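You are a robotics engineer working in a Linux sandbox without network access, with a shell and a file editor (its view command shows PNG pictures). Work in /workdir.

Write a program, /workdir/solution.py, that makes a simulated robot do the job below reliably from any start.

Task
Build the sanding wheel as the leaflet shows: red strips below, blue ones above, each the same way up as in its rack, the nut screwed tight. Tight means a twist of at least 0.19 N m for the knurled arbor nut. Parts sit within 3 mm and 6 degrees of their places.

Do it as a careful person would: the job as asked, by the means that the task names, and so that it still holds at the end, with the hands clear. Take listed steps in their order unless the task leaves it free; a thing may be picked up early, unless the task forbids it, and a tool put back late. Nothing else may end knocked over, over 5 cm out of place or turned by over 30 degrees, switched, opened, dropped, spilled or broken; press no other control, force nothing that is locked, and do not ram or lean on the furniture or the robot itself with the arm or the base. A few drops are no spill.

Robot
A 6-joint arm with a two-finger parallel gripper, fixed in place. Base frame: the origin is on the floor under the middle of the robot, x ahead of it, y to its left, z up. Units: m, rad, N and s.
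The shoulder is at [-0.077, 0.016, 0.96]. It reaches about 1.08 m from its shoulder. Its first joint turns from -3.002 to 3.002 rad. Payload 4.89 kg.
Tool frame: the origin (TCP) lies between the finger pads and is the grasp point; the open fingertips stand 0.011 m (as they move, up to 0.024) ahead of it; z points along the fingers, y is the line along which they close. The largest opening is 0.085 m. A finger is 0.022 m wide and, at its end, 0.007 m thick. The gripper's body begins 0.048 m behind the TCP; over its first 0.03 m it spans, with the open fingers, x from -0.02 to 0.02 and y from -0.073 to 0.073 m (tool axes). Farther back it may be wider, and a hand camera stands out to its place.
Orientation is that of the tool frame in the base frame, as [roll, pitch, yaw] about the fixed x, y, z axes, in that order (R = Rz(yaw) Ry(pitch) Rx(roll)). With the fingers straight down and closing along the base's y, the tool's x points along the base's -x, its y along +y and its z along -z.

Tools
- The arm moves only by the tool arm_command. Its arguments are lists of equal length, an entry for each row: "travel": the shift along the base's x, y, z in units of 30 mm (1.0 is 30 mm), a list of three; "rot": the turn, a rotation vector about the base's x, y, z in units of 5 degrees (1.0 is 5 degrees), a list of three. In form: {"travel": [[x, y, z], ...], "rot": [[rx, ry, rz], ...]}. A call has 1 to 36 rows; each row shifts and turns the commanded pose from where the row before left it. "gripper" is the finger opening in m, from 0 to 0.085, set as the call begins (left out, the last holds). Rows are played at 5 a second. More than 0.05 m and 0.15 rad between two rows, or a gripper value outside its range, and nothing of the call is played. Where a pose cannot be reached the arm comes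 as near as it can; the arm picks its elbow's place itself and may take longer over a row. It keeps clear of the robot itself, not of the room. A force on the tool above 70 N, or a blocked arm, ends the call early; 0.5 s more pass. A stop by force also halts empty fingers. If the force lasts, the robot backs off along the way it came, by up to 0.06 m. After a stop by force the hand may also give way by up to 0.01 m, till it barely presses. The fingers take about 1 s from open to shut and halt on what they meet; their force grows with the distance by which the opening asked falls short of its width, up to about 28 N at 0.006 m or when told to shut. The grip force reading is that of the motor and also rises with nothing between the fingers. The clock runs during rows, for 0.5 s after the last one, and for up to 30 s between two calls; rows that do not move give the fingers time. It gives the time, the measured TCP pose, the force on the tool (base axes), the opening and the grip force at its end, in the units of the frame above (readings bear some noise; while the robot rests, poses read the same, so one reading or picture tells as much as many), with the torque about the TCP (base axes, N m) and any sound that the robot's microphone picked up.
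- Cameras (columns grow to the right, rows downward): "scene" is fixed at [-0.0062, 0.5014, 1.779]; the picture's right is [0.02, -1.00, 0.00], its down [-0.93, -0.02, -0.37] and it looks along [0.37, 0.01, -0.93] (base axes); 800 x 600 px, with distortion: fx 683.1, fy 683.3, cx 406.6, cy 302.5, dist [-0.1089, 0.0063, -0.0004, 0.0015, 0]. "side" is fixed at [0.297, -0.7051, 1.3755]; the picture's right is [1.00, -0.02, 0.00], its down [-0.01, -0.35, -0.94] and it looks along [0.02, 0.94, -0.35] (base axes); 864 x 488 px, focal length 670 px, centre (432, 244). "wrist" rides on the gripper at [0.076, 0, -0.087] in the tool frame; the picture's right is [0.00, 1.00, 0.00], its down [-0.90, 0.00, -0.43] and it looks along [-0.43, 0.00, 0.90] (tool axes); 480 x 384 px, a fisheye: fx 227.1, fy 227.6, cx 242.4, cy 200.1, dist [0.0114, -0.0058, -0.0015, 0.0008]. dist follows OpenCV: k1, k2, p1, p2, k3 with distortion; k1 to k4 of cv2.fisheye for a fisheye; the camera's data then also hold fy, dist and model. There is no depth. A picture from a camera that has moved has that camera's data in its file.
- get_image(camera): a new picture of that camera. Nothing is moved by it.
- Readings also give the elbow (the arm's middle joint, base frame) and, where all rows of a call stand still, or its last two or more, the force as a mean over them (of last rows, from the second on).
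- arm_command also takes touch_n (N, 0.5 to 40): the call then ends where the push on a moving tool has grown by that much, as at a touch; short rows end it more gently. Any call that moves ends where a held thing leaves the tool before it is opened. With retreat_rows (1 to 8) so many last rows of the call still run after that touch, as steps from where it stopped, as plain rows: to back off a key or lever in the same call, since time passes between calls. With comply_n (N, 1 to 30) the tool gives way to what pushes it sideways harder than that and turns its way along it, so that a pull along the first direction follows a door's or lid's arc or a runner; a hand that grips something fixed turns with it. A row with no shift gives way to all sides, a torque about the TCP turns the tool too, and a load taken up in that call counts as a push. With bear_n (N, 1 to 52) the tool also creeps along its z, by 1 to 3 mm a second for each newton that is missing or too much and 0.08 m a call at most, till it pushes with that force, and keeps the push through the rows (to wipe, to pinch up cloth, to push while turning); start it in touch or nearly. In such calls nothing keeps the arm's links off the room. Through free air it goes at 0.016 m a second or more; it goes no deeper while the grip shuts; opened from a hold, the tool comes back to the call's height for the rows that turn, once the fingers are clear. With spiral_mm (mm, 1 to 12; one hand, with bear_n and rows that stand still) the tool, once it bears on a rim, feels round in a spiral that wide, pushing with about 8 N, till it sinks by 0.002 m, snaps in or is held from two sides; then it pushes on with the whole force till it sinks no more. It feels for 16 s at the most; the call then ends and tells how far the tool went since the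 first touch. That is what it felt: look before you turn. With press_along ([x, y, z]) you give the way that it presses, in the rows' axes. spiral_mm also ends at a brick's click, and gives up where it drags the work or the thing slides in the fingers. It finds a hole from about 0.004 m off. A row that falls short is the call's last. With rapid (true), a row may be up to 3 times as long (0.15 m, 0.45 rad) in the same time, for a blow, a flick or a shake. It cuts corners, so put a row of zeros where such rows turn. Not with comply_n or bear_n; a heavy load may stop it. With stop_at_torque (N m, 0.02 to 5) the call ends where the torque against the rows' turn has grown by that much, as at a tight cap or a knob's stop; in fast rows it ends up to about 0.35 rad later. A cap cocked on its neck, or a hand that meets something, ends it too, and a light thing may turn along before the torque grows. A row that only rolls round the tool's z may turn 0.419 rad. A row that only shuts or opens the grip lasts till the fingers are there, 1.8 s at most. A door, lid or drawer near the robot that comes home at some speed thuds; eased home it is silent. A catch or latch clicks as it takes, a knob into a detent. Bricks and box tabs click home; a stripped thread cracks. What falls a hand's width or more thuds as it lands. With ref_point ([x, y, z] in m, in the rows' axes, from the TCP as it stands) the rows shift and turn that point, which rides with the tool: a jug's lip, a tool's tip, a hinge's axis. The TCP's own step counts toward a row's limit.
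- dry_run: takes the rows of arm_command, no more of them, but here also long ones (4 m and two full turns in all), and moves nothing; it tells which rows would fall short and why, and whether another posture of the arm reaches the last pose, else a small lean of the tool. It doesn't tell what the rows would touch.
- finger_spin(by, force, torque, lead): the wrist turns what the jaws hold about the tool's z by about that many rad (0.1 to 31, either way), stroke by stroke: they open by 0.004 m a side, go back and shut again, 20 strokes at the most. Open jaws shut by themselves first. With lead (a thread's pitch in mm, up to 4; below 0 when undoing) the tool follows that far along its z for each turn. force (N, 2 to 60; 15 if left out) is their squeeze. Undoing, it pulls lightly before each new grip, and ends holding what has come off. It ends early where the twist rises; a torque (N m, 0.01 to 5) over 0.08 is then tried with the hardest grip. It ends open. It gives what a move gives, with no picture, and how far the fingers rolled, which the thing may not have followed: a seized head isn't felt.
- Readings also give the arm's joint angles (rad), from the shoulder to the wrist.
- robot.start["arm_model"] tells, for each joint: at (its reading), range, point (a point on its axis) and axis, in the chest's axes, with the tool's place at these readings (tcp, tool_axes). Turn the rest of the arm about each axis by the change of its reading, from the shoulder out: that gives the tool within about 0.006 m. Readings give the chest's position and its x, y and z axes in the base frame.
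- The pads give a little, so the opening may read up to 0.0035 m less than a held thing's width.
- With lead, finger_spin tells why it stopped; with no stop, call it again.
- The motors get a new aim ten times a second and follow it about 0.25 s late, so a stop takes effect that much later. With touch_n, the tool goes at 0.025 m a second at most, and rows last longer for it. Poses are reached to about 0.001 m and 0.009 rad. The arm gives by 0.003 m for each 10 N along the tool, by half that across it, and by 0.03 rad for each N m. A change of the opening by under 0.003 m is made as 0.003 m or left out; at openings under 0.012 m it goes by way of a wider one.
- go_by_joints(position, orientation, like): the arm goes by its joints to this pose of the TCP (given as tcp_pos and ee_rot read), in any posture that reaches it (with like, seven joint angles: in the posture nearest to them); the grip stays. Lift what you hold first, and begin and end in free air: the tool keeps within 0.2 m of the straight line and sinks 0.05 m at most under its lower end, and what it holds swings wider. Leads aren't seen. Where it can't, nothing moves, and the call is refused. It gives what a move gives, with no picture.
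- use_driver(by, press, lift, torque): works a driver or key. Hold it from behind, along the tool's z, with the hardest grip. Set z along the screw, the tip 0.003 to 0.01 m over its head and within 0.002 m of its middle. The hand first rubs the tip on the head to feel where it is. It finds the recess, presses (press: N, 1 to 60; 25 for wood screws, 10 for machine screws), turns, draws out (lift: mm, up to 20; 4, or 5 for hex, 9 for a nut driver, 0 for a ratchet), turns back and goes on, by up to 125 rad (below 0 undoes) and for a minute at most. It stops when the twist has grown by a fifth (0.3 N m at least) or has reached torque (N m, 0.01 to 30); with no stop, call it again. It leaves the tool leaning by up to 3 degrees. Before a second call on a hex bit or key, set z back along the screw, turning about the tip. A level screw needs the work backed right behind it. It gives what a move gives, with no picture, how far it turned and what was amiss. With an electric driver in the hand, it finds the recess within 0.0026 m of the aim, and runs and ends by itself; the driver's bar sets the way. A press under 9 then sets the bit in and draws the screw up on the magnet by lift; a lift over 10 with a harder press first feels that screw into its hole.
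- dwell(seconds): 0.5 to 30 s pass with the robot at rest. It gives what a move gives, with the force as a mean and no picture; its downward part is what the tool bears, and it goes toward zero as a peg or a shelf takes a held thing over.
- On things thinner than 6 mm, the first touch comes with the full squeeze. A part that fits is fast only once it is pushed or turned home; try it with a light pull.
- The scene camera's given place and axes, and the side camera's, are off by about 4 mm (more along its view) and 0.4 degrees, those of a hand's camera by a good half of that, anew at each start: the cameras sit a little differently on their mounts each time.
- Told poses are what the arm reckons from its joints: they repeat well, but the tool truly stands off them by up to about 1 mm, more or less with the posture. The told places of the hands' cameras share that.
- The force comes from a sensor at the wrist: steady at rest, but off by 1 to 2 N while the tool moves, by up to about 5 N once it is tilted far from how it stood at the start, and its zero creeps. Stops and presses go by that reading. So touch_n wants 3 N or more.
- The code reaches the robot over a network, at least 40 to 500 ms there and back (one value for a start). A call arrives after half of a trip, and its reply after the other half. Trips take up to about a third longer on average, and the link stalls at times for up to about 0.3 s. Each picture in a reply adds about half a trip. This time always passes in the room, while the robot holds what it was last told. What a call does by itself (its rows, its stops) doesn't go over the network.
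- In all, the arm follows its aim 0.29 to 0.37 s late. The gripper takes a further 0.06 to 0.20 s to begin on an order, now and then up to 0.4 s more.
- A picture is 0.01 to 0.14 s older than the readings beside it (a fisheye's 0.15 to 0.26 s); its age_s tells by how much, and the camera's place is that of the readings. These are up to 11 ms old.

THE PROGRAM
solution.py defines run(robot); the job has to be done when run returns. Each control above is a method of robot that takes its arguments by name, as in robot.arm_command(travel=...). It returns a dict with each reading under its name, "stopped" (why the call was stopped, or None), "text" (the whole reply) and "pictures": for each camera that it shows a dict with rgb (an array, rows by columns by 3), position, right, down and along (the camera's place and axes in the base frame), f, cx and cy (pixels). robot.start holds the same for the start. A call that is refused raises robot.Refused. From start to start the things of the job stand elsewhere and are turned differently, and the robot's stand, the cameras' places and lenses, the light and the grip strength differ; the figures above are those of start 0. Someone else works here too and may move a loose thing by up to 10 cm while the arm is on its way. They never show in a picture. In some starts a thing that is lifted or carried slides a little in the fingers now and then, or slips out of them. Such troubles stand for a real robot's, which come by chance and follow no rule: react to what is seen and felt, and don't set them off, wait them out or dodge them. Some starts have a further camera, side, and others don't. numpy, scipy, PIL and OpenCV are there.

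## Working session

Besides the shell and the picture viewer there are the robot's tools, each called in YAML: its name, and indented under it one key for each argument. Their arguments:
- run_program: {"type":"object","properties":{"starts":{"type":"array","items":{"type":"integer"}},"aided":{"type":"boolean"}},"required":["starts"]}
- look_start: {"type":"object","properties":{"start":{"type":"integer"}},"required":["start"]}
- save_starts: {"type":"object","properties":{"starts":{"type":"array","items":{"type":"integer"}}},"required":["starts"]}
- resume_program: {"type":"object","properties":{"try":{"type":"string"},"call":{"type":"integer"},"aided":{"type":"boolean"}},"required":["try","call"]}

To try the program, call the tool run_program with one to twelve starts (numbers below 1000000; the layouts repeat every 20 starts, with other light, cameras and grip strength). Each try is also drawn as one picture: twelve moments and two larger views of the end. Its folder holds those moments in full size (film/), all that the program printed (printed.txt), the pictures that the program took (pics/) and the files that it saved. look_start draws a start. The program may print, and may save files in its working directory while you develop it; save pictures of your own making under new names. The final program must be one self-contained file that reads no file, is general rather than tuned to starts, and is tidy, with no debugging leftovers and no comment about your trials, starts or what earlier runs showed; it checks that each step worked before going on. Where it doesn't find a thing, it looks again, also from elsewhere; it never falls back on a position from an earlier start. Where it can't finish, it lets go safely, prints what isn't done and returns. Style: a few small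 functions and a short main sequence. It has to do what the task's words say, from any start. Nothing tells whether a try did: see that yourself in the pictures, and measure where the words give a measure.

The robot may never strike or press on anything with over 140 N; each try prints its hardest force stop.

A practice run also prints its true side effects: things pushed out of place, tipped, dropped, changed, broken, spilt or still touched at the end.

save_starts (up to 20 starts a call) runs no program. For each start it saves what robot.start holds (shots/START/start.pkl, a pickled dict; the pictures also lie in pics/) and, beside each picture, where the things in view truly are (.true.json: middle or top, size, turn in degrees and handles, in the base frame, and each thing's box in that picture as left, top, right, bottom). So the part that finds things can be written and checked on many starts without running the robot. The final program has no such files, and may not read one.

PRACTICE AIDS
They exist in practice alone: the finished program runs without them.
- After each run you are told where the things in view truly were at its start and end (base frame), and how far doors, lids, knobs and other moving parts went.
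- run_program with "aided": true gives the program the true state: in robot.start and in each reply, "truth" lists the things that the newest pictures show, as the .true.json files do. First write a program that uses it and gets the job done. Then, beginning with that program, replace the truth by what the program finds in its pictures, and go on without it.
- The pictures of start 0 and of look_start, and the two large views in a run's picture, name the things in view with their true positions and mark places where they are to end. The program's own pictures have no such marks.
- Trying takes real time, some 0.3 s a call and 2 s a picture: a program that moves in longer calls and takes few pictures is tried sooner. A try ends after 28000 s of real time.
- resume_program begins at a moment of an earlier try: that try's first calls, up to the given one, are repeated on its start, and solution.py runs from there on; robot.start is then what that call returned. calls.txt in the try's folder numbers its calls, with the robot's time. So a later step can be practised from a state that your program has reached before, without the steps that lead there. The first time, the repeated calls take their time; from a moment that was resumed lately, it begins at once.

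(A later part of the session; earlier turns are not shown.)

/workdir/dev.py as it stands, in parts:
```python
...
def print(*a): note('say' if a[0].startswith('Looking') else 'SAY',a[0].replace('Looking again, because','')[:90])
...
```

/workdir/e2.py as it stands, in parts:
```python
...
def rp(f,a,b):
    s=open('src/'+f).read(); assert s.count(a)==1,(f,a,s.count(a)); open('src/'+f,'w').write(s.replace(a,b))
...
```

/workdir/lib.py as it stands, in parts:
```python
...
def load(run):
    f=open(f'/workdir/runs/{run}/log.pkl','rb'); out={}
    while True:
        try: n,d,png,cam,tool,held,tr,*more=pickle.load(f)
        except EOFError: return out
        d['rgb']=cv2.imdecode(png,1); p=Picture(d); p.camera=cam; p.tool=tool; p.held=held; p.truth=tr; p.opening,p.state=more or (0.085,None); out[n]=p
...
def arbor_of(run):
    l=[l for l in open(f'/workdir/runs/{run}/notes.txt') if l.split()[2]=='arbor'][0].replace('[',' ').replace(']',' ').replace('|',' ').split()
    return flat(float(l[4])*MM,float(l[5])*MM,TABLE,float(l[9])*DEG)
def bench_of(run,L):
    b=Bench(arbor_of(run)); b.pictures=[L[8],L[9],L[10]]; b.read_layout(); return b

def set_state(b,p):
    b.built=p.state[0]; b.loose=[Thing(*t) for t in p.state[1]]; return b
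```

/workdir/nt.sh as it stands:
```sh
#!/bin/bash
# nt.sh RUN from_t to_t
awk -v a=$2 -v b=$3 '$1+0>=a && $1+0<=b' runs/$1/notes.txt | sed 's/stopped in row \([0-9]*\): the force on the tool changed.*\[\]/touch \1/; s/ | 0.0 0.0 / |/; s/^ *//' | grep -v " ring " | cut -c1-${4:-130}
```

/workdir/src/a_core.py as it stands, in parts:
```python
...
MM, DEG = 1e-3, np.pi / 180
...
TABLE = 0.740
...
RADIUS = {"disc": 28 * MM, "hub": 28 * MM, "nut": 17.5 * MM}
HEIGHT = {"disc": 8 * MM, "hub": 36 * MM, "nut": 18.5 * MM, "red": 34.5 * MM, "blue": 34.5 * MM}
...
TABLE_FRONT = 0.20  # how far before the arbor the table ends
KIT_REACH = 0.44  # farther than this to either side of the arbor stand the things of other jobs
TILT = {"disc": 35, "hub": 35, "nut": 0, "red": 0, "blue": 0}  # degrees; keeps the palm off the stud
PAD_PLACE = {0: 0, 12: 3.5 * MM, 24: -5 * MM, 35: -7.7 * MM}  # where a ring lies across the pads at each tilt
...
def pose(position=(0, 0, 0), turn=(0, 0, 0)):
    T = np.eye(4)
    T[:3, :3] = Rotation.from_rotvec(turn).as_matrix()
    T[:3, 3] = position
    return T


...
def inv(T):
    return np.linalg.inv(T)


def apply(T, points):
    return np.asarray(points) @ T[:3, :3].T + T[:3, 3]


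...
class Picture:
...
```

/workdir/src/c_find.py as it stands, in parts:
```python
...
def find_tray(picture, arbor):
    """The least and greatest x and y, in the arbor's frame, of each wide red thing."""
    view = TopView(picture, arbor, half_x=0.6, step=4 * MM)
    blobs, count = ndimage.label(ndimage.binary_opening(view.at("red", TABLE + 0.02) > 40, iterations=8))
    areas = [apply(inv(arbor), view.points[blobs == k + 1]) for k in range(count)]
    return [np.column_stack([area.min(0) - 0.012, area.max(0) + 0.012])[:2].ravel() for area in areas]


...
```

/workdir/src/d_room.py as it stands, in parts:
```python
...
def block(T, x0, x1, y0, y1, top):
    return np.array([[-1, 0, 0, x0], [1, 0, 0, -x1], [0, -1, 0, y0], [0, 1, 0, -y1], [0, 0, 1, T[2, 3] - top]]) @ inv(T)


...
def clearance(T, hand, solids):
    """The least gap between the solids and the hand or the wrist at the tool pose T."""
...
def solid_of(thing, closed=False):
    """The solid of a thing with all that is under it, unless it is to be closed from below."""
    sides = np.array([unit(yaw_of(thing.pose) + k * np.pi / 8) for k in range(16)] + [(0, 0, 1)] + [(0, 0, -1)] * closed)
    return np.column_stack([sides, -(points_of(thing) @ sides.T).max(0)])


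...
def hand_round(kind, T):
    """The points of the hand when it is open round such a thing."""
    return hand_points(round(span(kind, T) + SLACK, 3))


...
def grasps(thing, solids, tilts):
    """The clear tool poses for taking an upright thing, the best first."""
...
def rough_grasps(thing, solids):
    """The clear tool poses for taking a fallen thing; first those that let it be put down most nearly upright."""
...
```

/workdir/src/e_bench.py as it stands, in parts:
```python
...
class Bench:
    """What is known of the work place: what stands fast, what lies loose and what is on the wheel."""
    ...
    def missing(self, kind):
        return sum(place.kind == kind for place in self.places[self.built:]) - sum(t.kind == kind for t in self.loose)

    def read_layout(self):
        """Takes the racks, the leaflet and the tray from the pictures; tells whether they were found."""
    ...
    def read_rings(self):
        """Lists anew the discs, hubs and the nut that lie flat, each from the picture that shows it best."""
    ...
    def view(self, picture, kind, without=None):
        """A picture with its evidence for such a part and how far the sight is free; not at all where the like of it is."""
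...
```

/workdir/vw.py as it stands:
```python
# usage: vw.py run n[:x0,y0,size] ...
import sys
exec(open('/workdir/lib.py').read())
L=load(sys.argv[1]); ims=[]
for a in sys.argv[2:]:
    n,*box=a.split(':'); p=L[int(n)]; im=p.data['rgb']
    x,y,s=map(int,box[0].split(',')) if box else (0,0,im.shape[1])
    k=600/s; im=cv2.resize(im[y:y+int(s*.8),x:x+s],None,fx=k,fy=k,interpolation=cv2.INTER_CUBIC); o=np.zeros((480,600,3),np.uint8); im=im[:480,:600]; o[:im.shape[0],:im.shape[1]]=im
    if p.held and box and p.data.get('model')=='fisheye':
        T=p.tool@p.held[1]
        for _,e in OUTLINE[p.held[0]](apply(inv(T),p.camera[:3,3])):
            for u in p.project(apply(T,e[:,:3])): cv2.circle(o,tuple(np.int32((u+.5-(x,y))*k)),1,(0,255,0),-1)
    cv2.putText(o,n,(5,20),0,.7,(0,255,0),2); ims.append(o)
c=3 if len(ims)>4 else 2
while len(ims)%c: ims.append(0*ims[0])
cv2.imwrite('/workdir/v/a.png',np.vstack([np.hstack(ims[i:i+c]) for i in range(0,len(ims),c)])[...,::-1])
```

View /workdir/v/a.png

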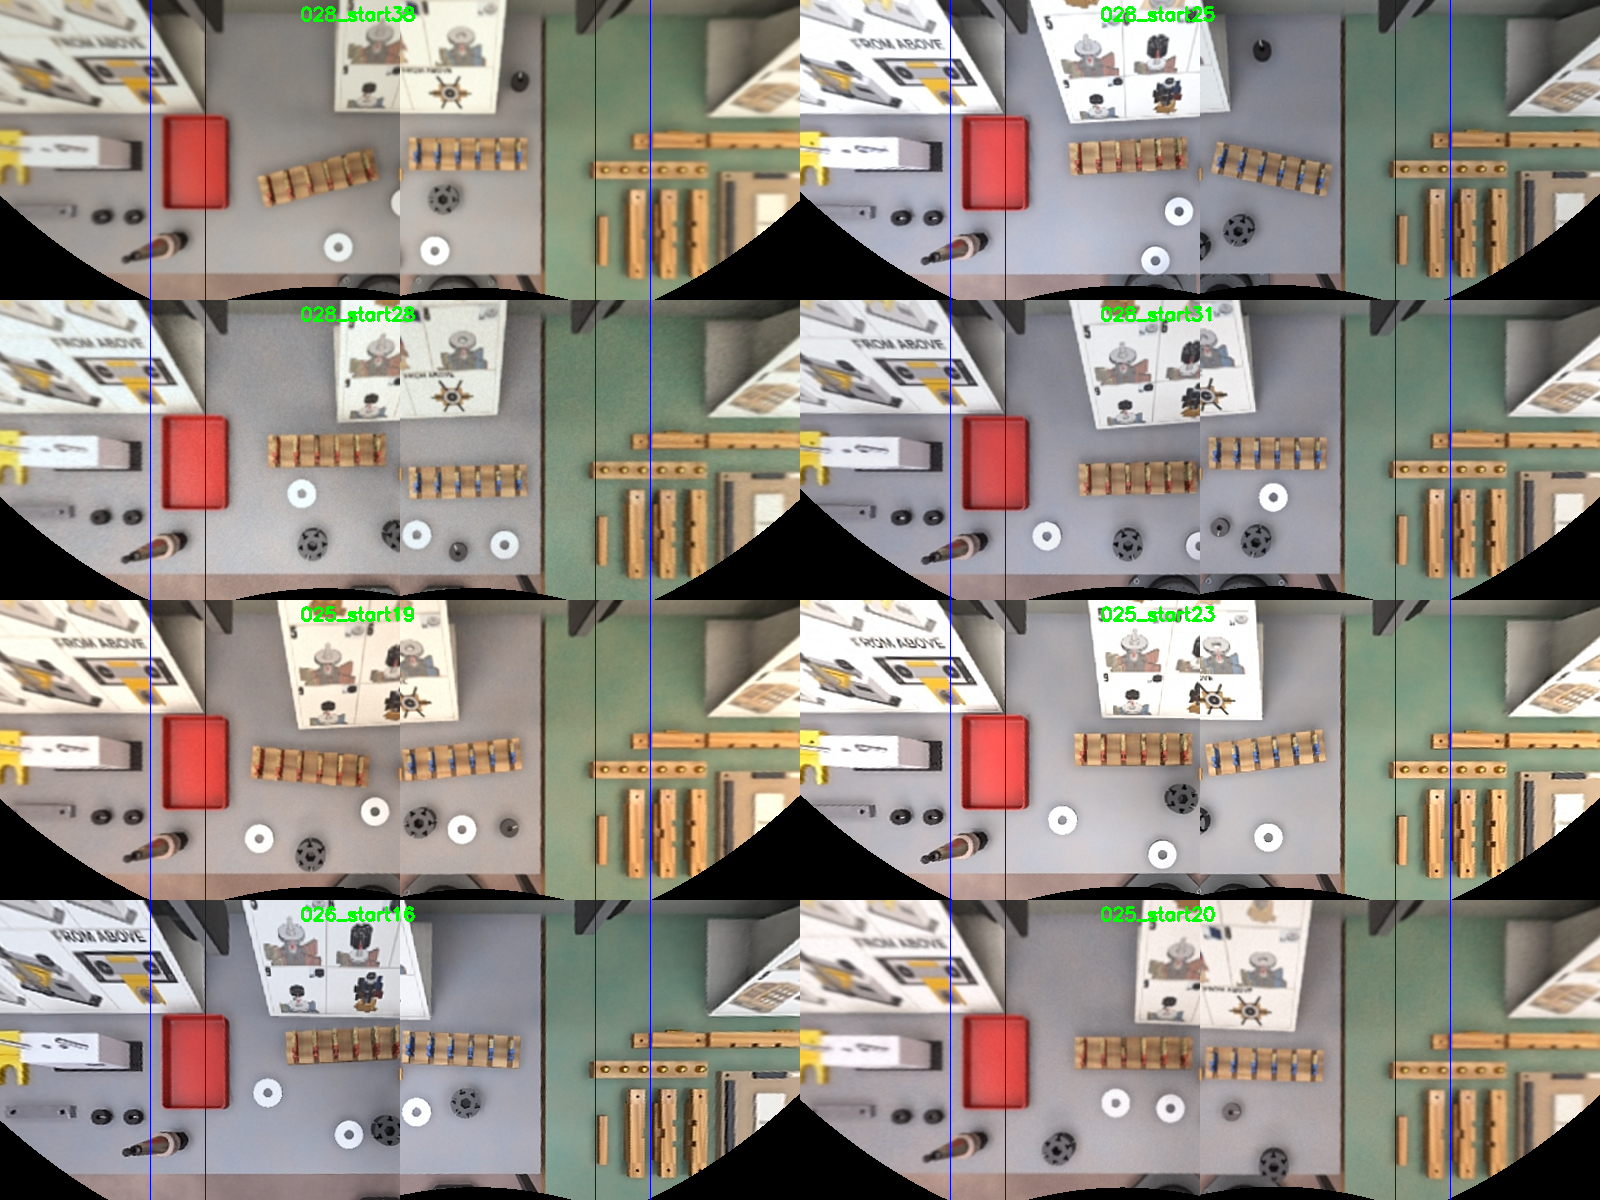

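```bash
cd /workdir && cat > e6.py <<'E'
exec(open('/workdir/e2.py').read())
rp('e_bench.py','''        self.beyond += [block(self.arbor, x, x + 1, -TABLE_FRONT, 1, top) for x in (-1 - KIT_REACH, KIT_REACH)]
''','''        self.beyond += [block(self.arbor, x0, x1, -TABLE_FRONT, 1, TABLE + height) for x0, x1, height in OTHER_JOBS]
''')
rp('a_core.py','''KIT_REACH = 0.44  # farther than this to either side of the arbor stand the things of other jobs
''','''OTHER_JOBS = ((-2, -0.44, 0.26), (0.43, 2, 0.06), (0.64, 2, 0.26))  # from and to x beside the arbor, and how high
''')
rp('e_bench.py','-KIT_REACH:KIT_REACH:0.006, -TABLE_FRONT:0.25:0.006','OTHER_JOBS[0][1]:OTHER_JOBS[1][0]:0.006, -TABLE_FRONT:0.3:0.006')
E
python3 e6.py; cat > t47.py <<'E'
exec(open('/workdir/lib.py').read())
RUNS=['025_start20','024_start21','025_start22','025_start23','025_start24','028_start25','028_start26','026_start27','028_start28','026_start29','024_start30','028_start31','028_start32','026_start33','028_start34','025_start15','026_start16','028_start37','028_start38','025_start19']
import os
if not os.path.exists('benches.pkl'):
    out=[]
    for run in RUNS:
        L=load(run); out.append((run,arbor_of(run),[(L[n].data,L[n].camera,L[n].tool) for n in (8,9,10)]))
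    pickle.dump(out,open('benches.pkl','wb'))
def benches():
    for run,A,ps in pickle.load(open('benches.pkl','rb')):
        b=Bench(A)
        for d,c,t in ps: p=Picture(d); p.camera=c; p.tool=t; p.opening=.085; b.pictures.append(p)
        b.read_layout(); yield run,b
if __name__=='__main__':
  note=lambda *a:None
  for run,b in benches():
    b.read_rings(); out=[]
    for t in b.loose:
        if t.kind not in RADIUS: continue
        S=b.fixed+b.beyond+[solid_of(x) for x in b.loose if x.kind not in RADIUS]; g=grasps(t,S,[TILT[t.kind]]); x,y,_=apply(inv(b.arbor),t.pose[:3,3])/MM
        r=lambda T:'%.0f'%(1e3*clearance(T,hand_round(t.kind,inv(T)@t.pose),S))
        if len(g)<6: g2=grasps(t,S,PAD_PLACE); g3=rough_grasps(t,S); out.append(f'{t.kind}({x:.0f},{y:.0f}):{len(g)}/{len(g2)}:{g2 and r(g2[0])}/{len(g3)}:{g3 and r(g3[0])}')
    print(run[9:],[k for k in HEIGHT if b.missing(k)],*out)
E
time python3 t47.py
```

```text
20 []
21 [] disc(-331,140):0/87:15/63:10
22 []
23 [] nut(-12,58):0/2:5/6:5
24 []
25 [] nut(178,243):0/44:14/217:11
26 []
27 [] disc(-12,62):0/6:6/0:[]
28 []
29 ['hub']
30 [] hub(4,67):0/17:7/144:4
31 []
32 []
33 [] nut(259,193):0/47:24/346:6
34 ['hub']
15 []
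16 [] nut(-1,-58):0/6:7/169:14
37 []
38 ['hub'] nut(288,183):0/31:14/246:10
19 []
real	2m26.493s
user	2m21.282s
sys	0m1.641s
```

```bash
cd /workdir && ./nt.sh 028_start25 964 1040; ./nt.sh 028_start25 1129 1200 | grep -v clue; python3 vw.py 028_start25 179 180:120,130,240 183 209 211:120,130,240 215
```

```text
965 p176 take red [-137.0 12.0 40.5 |92.0] [-137.9 35.5 47.5 | 180.0 0.0 -88.0] 0.006
965 p177 refit red 0.935 [1.5 -2.8 0.0 |-0.3]
971 p178 held red 0.636 [-2.1 -1.8 -0.0 |-0.0]
980 p179 held red 0.318 [-0.0 0.3 -2.4 | -0.0 0.0 -0.0]
980 p179 hub 0.735 [-0.1 0.5 0.0 |-0.7]
982 p179 aim [-0.4 0.5 38.7 | -0.1 0.0 0.1]
983 p179   reply touch 7 F [-0.2, -0.2, 0.1] w 0.008
1001 p179   reply  ['the tool went since the first touch:[-0.0005, -0.0015, -0.0007]'] F [2.9, -1.3, 5.9] w 0.008
1001 p179 spiral [0.7 -0.1 33.7 | 0.3 0.1 -0.8]
1006 p180 held red 0.409 [-0.0 0.2 -0.7 | -0.0 0.0 -0.0]
1006 p180 hub 0.735 [-0.2 0.3 0.0 |2.6]
1008 p180 aim [-0.0 0.1 39.5 | 0.5 -0.1 -0.1]
1011 p180   reply touch 3 F [0.0, -0.3, 0.1] w 0.008
1011 p180 lower red [0.5 -0.1 32.6 | 0.6 0.1 0.0]
1030 p180   reply stopped in row 2: it sank and bears again, or is held from two sides; the commanded pose i ['the tool went since
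1030 p180 spiral [-2.5 -0.8 22.2 | 0.3 0.3 0.9]
1031 p181 hub 0.608 [0.0 0.3 0.0 |3.7]
1033 p182 hub 0.652 [-0.0 0.2 0.0 |1.0]
1038 p183 in slot 0.819 [0.6 1.2 29.2 |0.0]
1038 p183 say  a red strip is not down in its slot.
1129 p204 fits [442.2 353.0 809.2 | 91.8 -21.6 -24.0] [-6, -9, -3, -6, -9, -3]
1129 p204 lies disc 0.317 [447.3 359.0 811.6 | 84.6 21.5 155.5]
1147 p208 in slot 0.755 [2.8 1.3 23.5 |0.2]
1147 p208 STEP 2 red
1153 p208 take red [20.7 1.3 136.3 |0.2] [44.2 1.3 143.3 | -180.0 0.0 -179.8] 0.004
1153 p209 refit red 0.788 [2.3 -0.3 0.0 |-0.0]
1160 p210 held red 0.273 [1.5 -0.8 0.1 |-0.0]
1164 p211 held red 0.682 [-0.1 -0.6 -8.7 | -0.0 0.0 0.0]
1164 p211 hub 0.706 [0.4 0.9 0.0 |-0.0]
1166 p211 aim [0.6 -0.3 38.2 | 0.1 0.1 -0.0]
1169 p211   reply touch 4 F [0.6, 0.3, 0.6] w 0.008
1169 p211 lower red [0.0 -0.1 23.3 | 0.1 0.1 -0.0]
1187 p211   reply  ['the tool went since the first touch:[0.0014, 0.0026, -0.0002]'] F [-1.5, -0.9, 5.3] w 0.008
1187 p211 spiral [-0.6 2.9 23.0 | -0.2 0.4 -0.1]
1188 p212 hub 0.647 [-0.0 0.4 0.0 |4.0]
1190 p213 hub 0.642 [-0.1 0.1 0.0 |3.0]
1191 p214 hub 0.681 [-0.2 0.2 0.0 |2.4]
1194 p214   reply  ['heard:thud'] F [0.1, -0.2, 0.3] w 0.021
1198 p215 in slot -0.687 [-3.5 5.6 -6.9 |-5.0]
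1198 p215 say  a red strip is not down in its slot.
1198 p215 SAY The wheel is not finished, because a red strip is not down in its slot. Parts not yet put 
```

View /workdir/v/a.png

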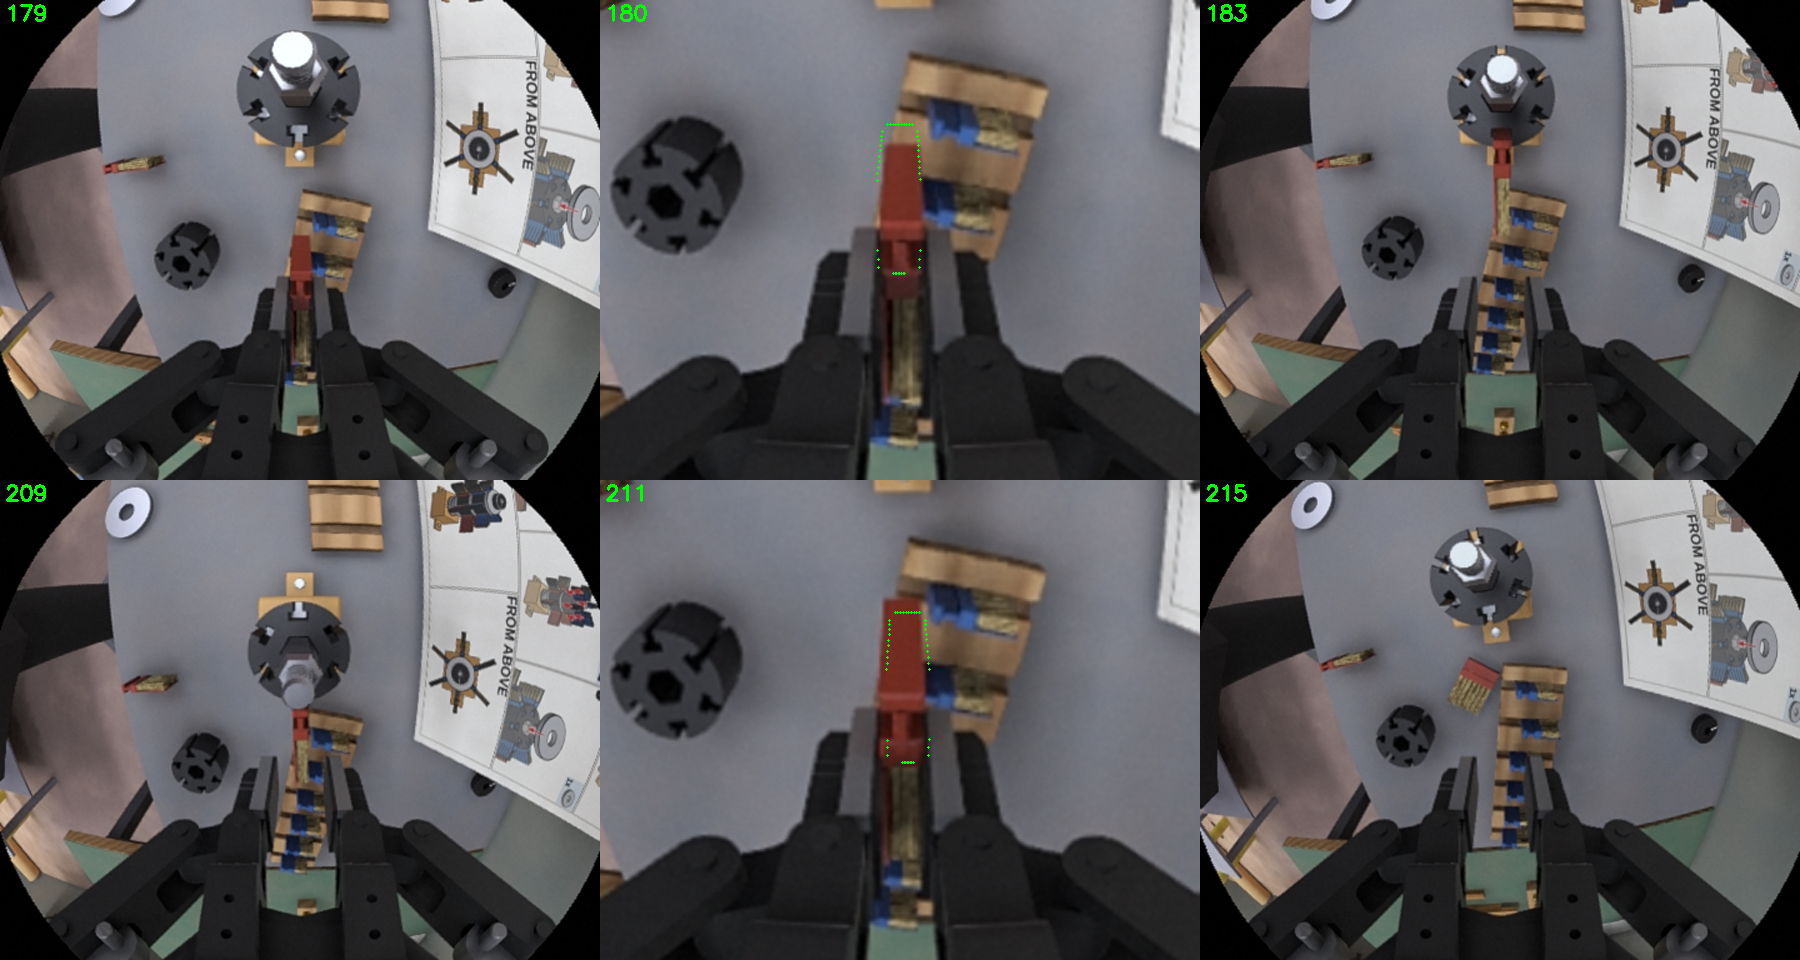

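```bash
cd /workdir && python3 vw.py 028_start25 177:120,100,240 178:160,160,160 179:160,160,160 98:160,160,160 41:160,160,160 210:160,160,160; grep -E "p(9[78]|4[01]) (held|refit)" runs/028_start25/notes.txt | cut -c1-90; cat runs/02[4568]*/notes.txt | grep -E "held (red|blue)" | awk '{s=$5; b=int(s*10); c[b]++} END{for(i=0;i<=10;i++) printf "%d:%d ",i,c[i]; print ""}'
```

```text
  221 p40 refit red 0.935 [2.6 -0.8 0.0 | 0.0 0.0 0.1]
  227 p41 held red 0.909 [2.4 -1.3 -0.1 | -0.0 0.0 0.0]
  506 p97 refit red 0.888 [-0.8 -0.1 0.0 | 0.0 0.0 -0.0]
  513 p98 held red 0.841 [1.3 -1.3 -0.2 | 0.0 0.0 0.0]
0:0 1:0 2:1 3:2 4:1 5:8 6:47 7:129 8:195 9:287 10:20 
```

View /workdir/v/a.png

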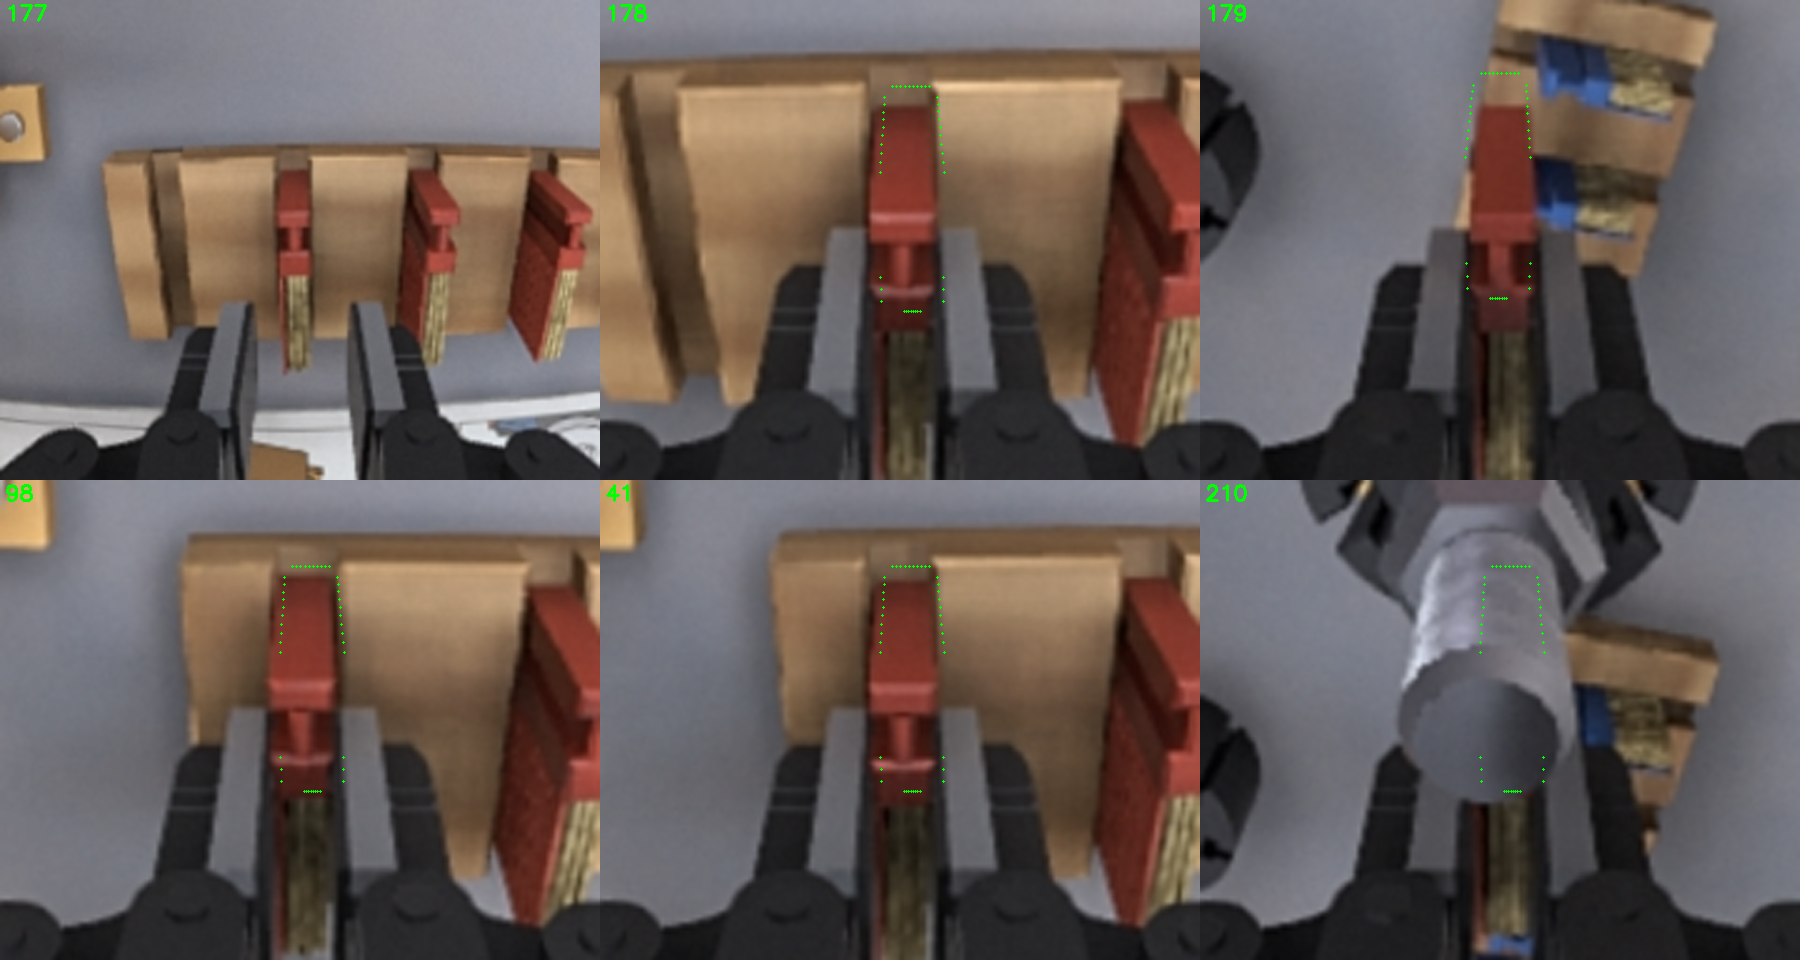

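```bash
cd /workdir && python3 - <<'E'
import glob,re,numpy as np
for f in sorted(glob.glob('runs/02[4568]*/notes.txt')):
    ls=open(f).read().split('\n'); xs=[];zs=[];sl=[];sp=0
    for i,l in enumerate(ls):
        v=list(map(float,re.findall(r'-?\d+\.\d+',l)))
        if re.search('held (red|blue)',l):
            if 'refit' in ls[i-1]: xs.append(v[1:3])
            else: zs.append(v[3])
        if 'in slot' in l and v[0]>.5: sl.append(v[3])
        if ' spiral ' in l and any(' aim ' in x for x in ls[i-5:i]): sp+=1
    if len(xs)>3:
        xs=np.array(xs); print(f[5:16],'x %.1f..%.1f y %.1f | z %.1f..%.1f | slot %.1f..%.1f | spirals %d/%d'%(xs[:,0].min(),xs[:,0].max(),xs[:,1].mean(),min(zs),max(zs),min(sl+[0]),max(sl+[0]),sp,len(zs)))
E
```

```text
024_start1/ x -1.3..0.3 y -0.1 | z -0.8..0.6 | slot -6.8..7.3 | spirals 6/12
024_start10 x -1.3..0.2 y 0.0 | z -5.5..1.0 | slot -5.8..3.8 | spirals 3/12
024_start21 x -0.6..1.1 y 0.0 | z -0.9..0.4 | slot -6.4..2.6 | spirals 8/12
024_start30 x -1.4..0.2 y -0.7 | z -7.5..-0.1 | slot -6.2..9.3 | spirals 5/12
025_start11 x -3.2..0.2 y 0.7 | z -3.5..0.4 | slot -4.6..6.5 | spirals 4/12
025_start14 x -1.2..1.1 y -0.4 | z -9.4..0.4 | slot -3.2..11.0 | spirals 6/12
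025_start15 x -3.2..0.2 y 0.7 | z -1.2..0.6 | slot -6.7..8.9 | spirals 7/12
025_start16 x -1.6..1.0 y -0.5 | z -4.3..1.5 | slot 0.0..12.0 | spirals 19/20
025_start19 x -2.4..-0.3 y 1.2 | z -9.0..0.1 | slot -7.2..6.5 | spirals 8/12
025_start20 x -2.2..0.4 y 0.8 | z -7.6..0.3 | slot -8.4..1.7 | spirals 9/12
025_start22 x -0.5..0.6 y -0.7 | z -1.0..0.2 | slot -5.7..13.7 | spirals 1/12
025_start23 x -0.3..1.6 y -0.7 | z -1.1..0.2 | slot -5.4..9.3 | spirals 6/12
025_start24 x -1.4..1.1 y -0.6 | z -8.4..0.3 | slot -5.1..9.2 | spirals 3/12
026_start12 x -1.7..1.1 y -0.7 | z -1.9..0.2 | slot -1.8..11.5 | spirals 3/12
026_start16 x -1.3..0.9 y -0.5 | z -5.0..0.4 | slot -2.4..6.5 | spirals 2/13
026_start25 x 0.6..2.4 y -1.3 | z -0.8..0.2 | slot -2.4..7.4 | spirals 4/7
026_start27 x -2.3..0.5 y 0.5 | z -0.8..0.1 | slot -1.3..9.3 | spirals 6/14
026_start28 x -1.1..0.6 y 0.7 | z -10.2..0.8 | slot -1.8..12.3 | spirals 9/12
026_start29 x -0.6..0.6 y 0.1 | z -0.5..0.3 | slot -2.4..10.5 | spirals 8/12
026_start33 x -0.5..2.8 y -0.4 | z -7.8..0.4 | slot -2.4..8.4 | spirals 7/12
028_start25 x -2.1..2.4 y -1.3 | z -8.7..0.4 | slot 0.0..29.2 | spirals 3/4
028_start26 x -1.9..0.4 y 0.9 | z -10.3..0.2 | slot -2.4..11.6 | spirals 6/13
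028_start28 x -1.5..0.7 y 0.6 | z -5.0..0.5 | slot -1.8..11.8 | spirals 9/12
028_start31 x -1.3..-0.5 y 0.7 | z -3.1..0.6 | slot -2.1..11.6 | spirals 7/12
028_start32 x -0.6..2.0 y -0.8 | z -14.9..1.3 | slot -2.5..29.0 | spirals 7/13
028_start34 x -0.8..0.7 y 0.1 | z -1.2..0.4 | slot -1.4..11.0 | spirals 2/12
028_start37 x -1.3..1.4 y -0.7 | z -0.9..-0.1 | slot -2.0..11.6 | spirals 7/13
028_start38 x -1.4..0.9 y 0.5 | z -7.5..0.3 | slot -2.4..10.7 | spirals 7/12
```

```bash
cd /workdir && grep -n -B14 -A3 "is not down" runs/028_start32/notes.txt | cut -d- -f2- | sed 's/stopped in row \([0-9]*\): the force on the tool changed.*\[\]/touch \1/' | cut -c1-150; cat runs/02[4568]*/notes.txt | grep " say " | cut -c12- | sed 's/^[0-9]* //; s/ red / X /; s/ blue / X /' | sort | uniq -c | sort -rn
```

```text
  303 p43 hub 0.578 [0.0 -0.6 0.0 | 0.0 0.0 -0.1]
  308 p44 in slot 0.798 [0.1 0.8 1.9 | 0.0 0.0 -1.1]
  308 p44 STEP 5 red
  314 p44 take red [-227.9 19.4 40.5 | 0.0 0.0 78.5] [-223.2 42.4 47.5 | -180.0 0.0 -101.5] 0.006
  314 p45 refit red 0.952 [0.2 -1.7 0.0 | 0.0 0.0 0.1]
  320 p46 held red 0.727 [-0.3 -1.2 -0.2 | 0.0 0.0 0.0]
  330 p47 held red 0.636 [-0.2 0.2 -0.6 | -0.0 0.0 -0.0]
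  330 p47 hub 0.696 [0.4 -0.7 0.0 | 0.0 0.0 -0.1]
  332 p47 aim [-0.0 -0.2 38.7 | 0.1 0.0 -0.1]
  334 p47   reply touch 6 F [-1.2, -0.1, 0.5] w 0.008
  339 p47   reply stopped in row 2: it sank and bears again, or is held from two sides; the commanded pose i ['the tool went since the first touch:[0.
  339 p47 spiral [-1.9 -0.9 22.3 | -0.2 0.4 1.0]
  340 p48 hub 0.574 [0.3 -0.4 0.0 | 0.0 0.0 1.5]
  346 p49 in slot 0.696 [1.2 1.8 29.0 | 0.0 0.0 -0.3]
99:  346 p49 say  a red strip is not down in its slot.
  365 p52 ring disc 1.960 [261.2 -122.0 8.0 | 0.0 0.0 -0.0]
  365 p52 ring disc 1.947 [-275.6 -92.5 8.0 | 0.0 0.0 -0.0]
  365 p52 ring nut 1.908 [105.4 -46.2 18.5 | 0.0 0.0 -0.0]
-
  403 p60 in slot 0.753 [1.1 1.5 19.8 | 0.0 0.0 0.5]
  403 p60 STEP 5 red
  411 p60 take red [-8.2 -17.2 132.6 | 0.0 0.0 -119.5] [-19.8 -37.6 139.6 | 180.0 0.0 60.5] 0.002
  411 p61 refit red 0.643 [2.0 0.2 0.0 | 0.0 0.0 0.0]
  418 p62 held red 0.318 [2.0 0.9 0.1 | 0.0 0.0 0.0]
  423 p63 held red 0.659 [-0.1 -0.6 -14.9 | 0.0 0.0 -0.0]
  423 p63 hub 0.745 [0.0 -0.1 0.0 | 0.0 0.0 0.6]
  425 p63 aim [0.2 0.1 38.3 | -0.1 0.1 -0.3]
  429 p63   reply touch 4 F [-0.8, 0.1, 0.0] w 0.008
  429 p63 lower red [0.4 0.0 19.6 | -0.1 0.1 -0.3]
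  435 p63   reply stopped in row 2: it sank and bears again, or is held from two sides; the commanded pose i ['the tool went since the first touch:[-0
  435 p63 spiral [3.6 -0.7 3.1 | -0.3 0.2 0.1]
  436 p64 hub 0.632 [0.1 -0.1 0.0 | 0.0 0.0 1.0]
  442 p65 in slot 0.780 [1.0 1.4 -2.5 | 0.0 0.0 -0.4]
132:  442 p65 say  a red strip is not down in its slot.
  461 p68 ring disc 1.965 [261.1 -122.1 8.0 | 0.0 0.0 -0.0]
  461 p68 ring disc 1.947 [-275.3 -92.5 8.0 | 0.0 0.0 -0.0]
  461 p68 ring nut 1.885 [105.6 -46.4 18.5 | 0.0 0.0 -0.0]
     29 ay  the X part was dropped.
     14 ay  the disc part was dropped.
     11 ay  the hub part was dropped.
     10 say  the disc part is not where it was.
      7 say  the nut is not on the stud.
      6 say  the X part was dropped.
      4 say  the nut part cannot be reached.
      3 say  the fingers met something beside the disc part.
      3 say  the fingers did not shut on the nut part.
      3 say  the disc part is not in the fingers.
      3 say  the X part is not in the fingers.
      3 ay  the hub part is not in the fingers.
      3 ay  the disc part is not where it was.
      2 say  the nut part is not where it was.
      2 say  the disc part was dropped.
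      2 say  the X part is not where it was.
      2 say  a X strip is not down in its slot.
      2 ay  there is no way to the disc part's place.
      2 ay  the nut part was dropped.
      2 ay  the hub part is not where it was.
      2 ay  the X part is not where it was.
      2 ay  a X strip is not down in its slot.
      1 say  the nut part is not in the fingers.
      1 say  the fingers did not shut on the X part.
      1 say  the X part cannot be reached.
      1 ay  the hub part did not go down.
      1 ay  the fingers did not shut on the disc part.
      1 ay  the fingers did not shut on the X part.
      1 ay  the X part is not in the fingers.
```

```bash
cd /workdir && python3 - <<'E'
import glob,re,numpy as np
for f in sorted(glob.glob('runs/02[4568]*/notes.txt')):
    ls=open(f).read().split('\n'); out=[]
    for i,l in enumerate(ls):
        if ' aim ' in l:
            a=list(map(float,re.findall(r'-?\d+\.\d+',l)))
            nx=[x for x in ls[i+1:i+6]]
            k=next((j for j,x in enumerate(nx) if ' hub ' in x or ' held ' in x),len(nx)); nx=nx[:k]
            sp=[x for x in nx if ' spiral ' in x]
            if sp:
                v=list(map(float,re.findall(r'-?\d+\.\d+',sp[0]))); out.append('%+.1f,%+.1f>%+.1f,%+.1f%s'%(a[0],a[1],v[0],v[1],'' if v[2]<3 else '!'))
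            else: out.append('%+.1f,%+.1f'%(a[0],a[1]))
    if f[5:8]=='028' or f[5:8]=='026' and f[14:16] in('28','29'): print(f[5:16],*out)
E
```

```text
026_start28 +0.1,+0.2 -0.3,+0.1 -0.0,+0.1 -0.2,-0.0 -0.7,+0.0>-0.0,+2.2 -0.5,+0.1 -0.9,-0.1 -0.7,+0.2 +0.1,-0.7 +0.0,+0.1 +0.2,+0.3 +0.6,-0.0
026_start29 -0.2,-0.5 -0.6,-0.3 +0.1,-0.2 -0.1,-0.9 -0.6,-0.4 +0.5,+0.1 -0.0,+0.1 -0.2,-0.1 -0.5,-0.7 +0.1,-0.8 +0.4,-0.8 -0.4,+0.1
028_start25 -0.4,+0.5>+0.7,-0.1! -0.0,+0.1 +0.6,-0.3>-0.6,+2.9!
028_start26 +0.2,-0.5 +0.4,-0.4 +0.3,-0.6 -0.0,+1.1 +0.7,-0.4 +0.8,+0.3 -0.7,+0.6 -0.1,-0.4 +1.0,+0.0 -0.6,-0.5 +0.1,+0.7 +0.3,-0.3
028_start28 +0.4,+0.2 +0.7,-0.8 -0.1,-0.2 -0.2,+0.7 -0.5,-0.1>-0.6,+0.5 +0.6,-0.4 +0.7,-0.4 +0.5,+0.1>+0.2,+0.4 +0.4,+0.2 -0.0,+0.6 -0.6,-0.6 -0.4,+0.8
028_start31 +0.3,+0.2 -0.2,+0.1 -0.4,+0.2 +0.4,+0.1 -0.2,+0.1>+1.9,-0.4 -1.5,+0.5 +0.3,+0.0>+0.7,+2.9 +0.5,+0.0 +0.7,+0.3 +0.1,-0.3 +0.5,-0.6 +0.9,+0.1
028_start32 +0.2,+0.6 -0.2,-0.3 +0.0,+0.0 -0.0,-0.2 +0.2,+0.1 +0.3,+0.1 +0.0,+0.0 -0.4,+0.4 +0.1,-1.1 +0.1,+0.0 +0.4,+0.2 -0.0,-0.2 -0.5,+0.4
028_start34 -0.3,+0.2>+1.1,+1.0 -0.2,-0.5 +0.0,+0.8 -0.3,+0.2>-1.1,+0.1 -0.5,+0.3 -0.6,+0.9 -0.7,+0.6 -0.8,-0.1 +0.5,-0.7 -0.6,+0.2 +0.5,+0.3 -0.2,+0.5
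028_start37 +0.1,-1.0 -0.1,+0.4 +0.3,-0.8 +0.2,+0.3 +0.1,+0.9 -0.0,-0.1 +0.5,-0.4 +0.4,-0.1 +0.1,+0.3 -0.3,-0.3 +1.4,+0.3 +0.9,-0.6
028_start38 +0.5,-0.1 -0.0,+0.9 -0.4,-0.5 +0.5,-0.1 -0.1,-0.0 +1.4,+0.3 +0.3,-0.4 +0.4,-0.4 +0.5,-0.6 -0.4,-0.5 +0.3,-0.3 -0.6,-0.4
```

```bash
cd /workdir && cat > t48.py <<'E'
import glob,re,sys,numpy as np
allo=[]
for f in sorted(glob.glob('runs/%s*/notes.txt'%sys.argv[1])):
    ls=open(f).read().split('\n'); out=[]
    for i,l in enumerate(ls):
        if ' aim ' in l:
            a=list(map(float,re.findall(r'-?\d+\.\d+',l)))
            nx=ls[i+1:i+7]
            k=next((j for j,x in enumerate(nx) if re.search(r'p\d+ (hub|held) ',x)),len(nx)); nx=nx[:k]
            sp=[x for x in nx if re.search(r'p\d+ spiral',x)]
            if sp:
                v=list(map(float,re.findall(r'-?\d+\.\d+',sp[0]))); out.append('%+.1f,%+.1f%s'%(v[0],v[1],'' if v[2]<3 else '!')); allo.append((a[0],a[1],1,v[0],v[1]))
            else: out.append('.'); allo.append((a[0],a[1],0,0,0))
    if len(sys.argv)>2: print(f[5:16],*out)
a=np.array(allo); s=a[:,2]==1; print(len(a),s.mean(),'spiral end',a[s,3:].mean(0),a[s,3:].std(0),'aim sd',a[:,:2].std(0))
for j in (0,1): print([(lo,round(a[(a[:,j]>=lo)&(a[:,j]<lo+.4),2].mean(),2)) for lo in (-1.2,-.8,-.4,0,.4,.8)])
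E
python3 t48.py 028 v; python3 t48.py "02[4568]"
```

```text
028_start25 +0.7,-0.1! -2.5,-0.8! -0.6,+2.9!
028_start26 . . +0.2,+0.1 . +0.7,+1.2 -0.2,+0.4 -1.6,+3.0 -0.6,+0.2 +1.0,+1.0 . . .
028_start28 . +1.7,+0.5 . +3.3,+0.7 -0.6,+0.5 +1.7,+2.1 +2.7,+1.7 +0.2,+0.4 +2.5,-0.1 . +2.3,+1.4 +0.8,-2.1
028_start31 +0.9,-1.8 . +1.5,+0.6 . +1.9,-0.4 -1.1,+3.3 +0.7,+2.9 +1.5,+0.9 . +2.1,-0.7 . .
028_start32 . -1.1,+0.1 . -1.9,-0.9! +3.6,-0.7! . -1.2,-0.7 -1.8,-0.3 -1.8,-2.2 . -0.9,+0.7 . .
028_start34 +1.1,+1.0 . . -1.1,+0.1 . . . . . . . .
028_start37 . . . +1.1,-0.9 +2.2,-0.7 +1.9,+0.4 +2.6,+1.0 +1.6,-0.6 +2.0,+1.1 +0.4,-0.7 . .
028_start38 . . -2.0,+0.2 . -1.7,-1.0 -0.8,-0.6 -1.4,-0.0 -2.2,+0.3 . -1.2,+0.7 . -0.7,+0.8
88 0.5454545454545454 spiral end [0.33125    0.31041667] [1.62161908 1.21316384] aim sd [0.49185384 0.46318494]
[(-1.2, np.float64(0.0)), (-0.8, np.float64(0.36)), (-0.4, np.float64(0.74)), (0, np.float64(0.48)), (0.4, np.float64(0.55)), (0.8, np.float64(0.5))]
[(-1.2, np.float64(0.5)), (-0.8, np.float64(0.38)), (-0.4, np.float64(0.67)), (0, np.float64(0.61)), (0.4, np.float64(0.42)), (0.8, np.float64(0.33))]
330 0.5212121212121212 spiral end [0.12267442 0.20232558] [1.6804304  1.15098307] aim sd [0.45138589 0.46572603]
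[(-1.2, np.float64(0.56)), (-0.8, np.float64(0.51)), (-0.4, np.float64(0.58)), (0, np.float64(0.44)), (0.4, np.float64(0.58)), (0.8, np.float64(0.5))]
[(-1.2, np.float64(0.41)), (-0.8, np.float64(0.48)), (-0.4, np.float64(0.57)), (0, np.float64(0.55)), (0.4, np.float64(0.42)), (0.8, np.float64(0.5))]
```

```bash
cd /workdir && ./nt.sh 028_start25 260 321 | grep -v "still in" | cut -c1-100; cat > t49.py <<'E'
exec(open('/workdir/lib.py').read())
run='028_start25'; L=load(run); b=set_state(bench_of(run,L),L[57]); print(find_tray(L[8],b.arbor))
ims=[]
for n in (8,56,57,58):
    p,m=b.view(L[n],'red'); im=p.data['rgb'].copy(); im[m[...,2]==0]//=2; ims.append(im)
cv2.imwrite('v/a.png',np.vstack([np.hstack(ims[:2]),np.hstack(ims[2:])])[...,::-1])
E
python3 t49.py
```

```text
262 p48 clue disc 0.517 [-308.0, -152.0, 5.0]
262 p48 clue disc 0.467 [-356.0, -152.0, 5.0]
262 p48 clue disc 0.452 [-344.0, -62.0, 55.0]
262 p48 clue disc 0.439 [-416.0, -152.0, 25.0]
276 p51 fits [111.0 452.7 803.2 | -25.9 48.3 -122.2] [52, 86, 105, 49, 86, 92]
276 p51 lies disc 0.042 [111.3 451.9 802.4 | -22.8 51.8 -124.6]
280 p52 fits [79.3 488.2 792.0 | 24.3 -23.3 122.0] [29, 45, 46, 29, 46, 45]
280 p52 lies disc 0.014 [79.2 488.5 792.2 | 23.9 -23.3 122.0]
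291 p55 fits [139.0 598.0 768.8 | -75.3 32.3 52.7] [-6, -6, -2, -5, -6, -2]
291 p55 lies disc 0.631 [139.5 597.8 768.2 | -75.5 32.3 52.7]
291 p55 clue red 0.635 [-368.0, -44.0, 65.0]
291 p55 clue red 0.493 [-98.0, 22.0, 25.0]
291 p55 clue red 0.167 [-44.0, 28.0, 95.0]
291 p55 clue red 0.123 [-14.0, 28.0, 135.0]
306 p58 fits [138.6 575.0 791.1 | 34.4 -90.0 0.0] [-1, 20, 20, -3, 13, 12, -3, 17, 17, 2, 22, 21, 4,
306 p58 necks [(21, -0.06), (17, 0.05), (18, -0.01), (17, 0.01)]
306 p58 lies red 0.760 [138.5 574.8 791.1 | 34.4 -90.0 0.0]
306 p58 STEP 2 red
320 p58 take red [-369.9 -66.3 51.1 | 79.6 -90.0 0.0] [-366.7 -49.4 88.2 | -180.0 0.0 -100.4] 0.005
320 p59 refit red -0.661 [-0.0 4.7 -3.2 | 9.0 0.0 0.0]
320 p59 say  the red part is not where it was.
[array([-0.528, -0.368, -0.08 ,  0.124])]
```

View /workdir/v/a.png

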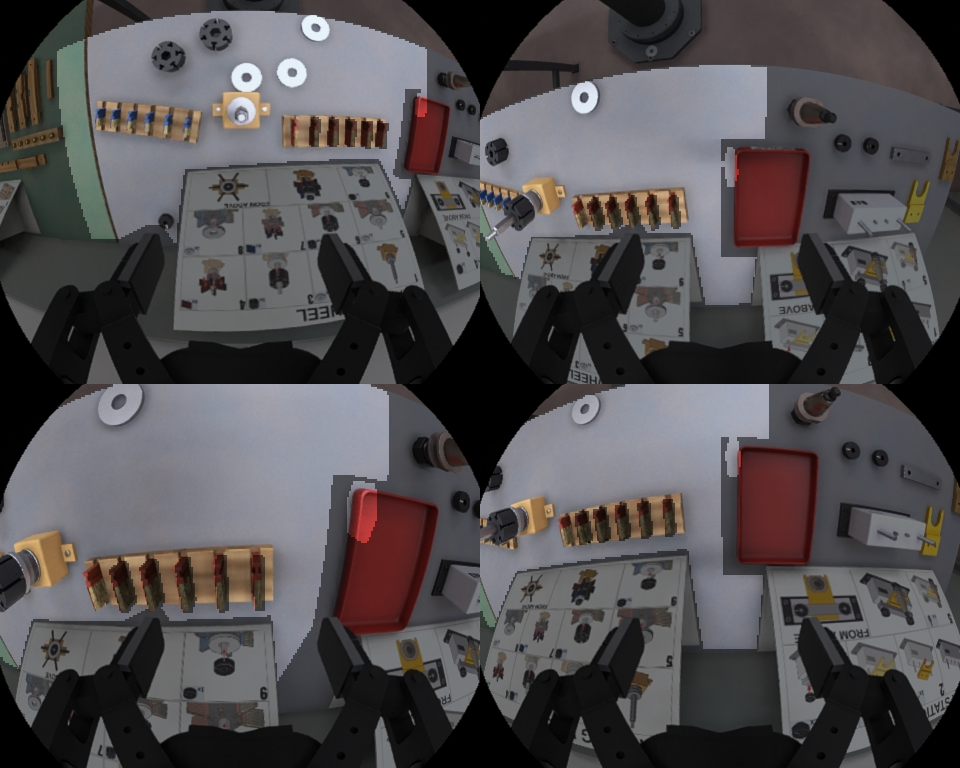

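```bash
cd /workdir && grep -h -B1 -E "lies disc (0\.[4-9]|1)" runs/02[5678]*/notes.txt | grep -v "^--" | paste - - | sed 's/.*\] \[\([^]]*\)\]\t.*lies disc/\1 /' | cut -c1-90
```

```text
  697 p103 no way [-317.0 202.0 215.0 | 180.0 0.0 -90.0]	  706 p104 lies disc 0.917 [434.4
  808 p113 no way [-317.0 208.0 215.0 | 180.0 0.0 -90.0]	  818 p114 lies disc 0.816 [441.1
 1115 p142 no way [-317.0 202.0 215.0 | 180.0 0.0 -90.0]	 1124 p143 lies disc 0.571 [431.5
 1394 p165 no way [-317.0 202.0 215.0 | 180.0 0.0 -90.0]	 1404 p166 lies disc 0.804 [435.0
-6, -6, -2, -6, -7, -2  0.436 [145.5 610.1 761.5 | -50.7 68.1 75.2]
-6, -7, -2, -6, -6, -2  0.450 [147.0 598.4 771.3 | -36.4 77.5 97.5]
-6, -6, -2, -5, -6, -3  0.402 [139.7 601.8 772.9 | -78.0 -25.0 33.9]
-2, -2, -1, -2, -2, -1  0.448 [35.3 585.0 765.9 | 21.0 42.3 154.9]
-5, -6, -2, -5, -7, -3  0.610 [147.4 605.1 776.3 | 16.0 79.4 151.2]
-5, -6, -2, -5, -6, -3  0.665 [138.1 596.0 769.3 | -76.5 24.7 50.3]
-6, -6, -2, -5, -6, -2  0.631 [139.5 597.8 768.2 | -75.5 32.3 52.7]
-5, -6, -2, -5, -7, -3  0.413 [146.7 596.0 777.0 | -74.9 40.5 55.4]
```

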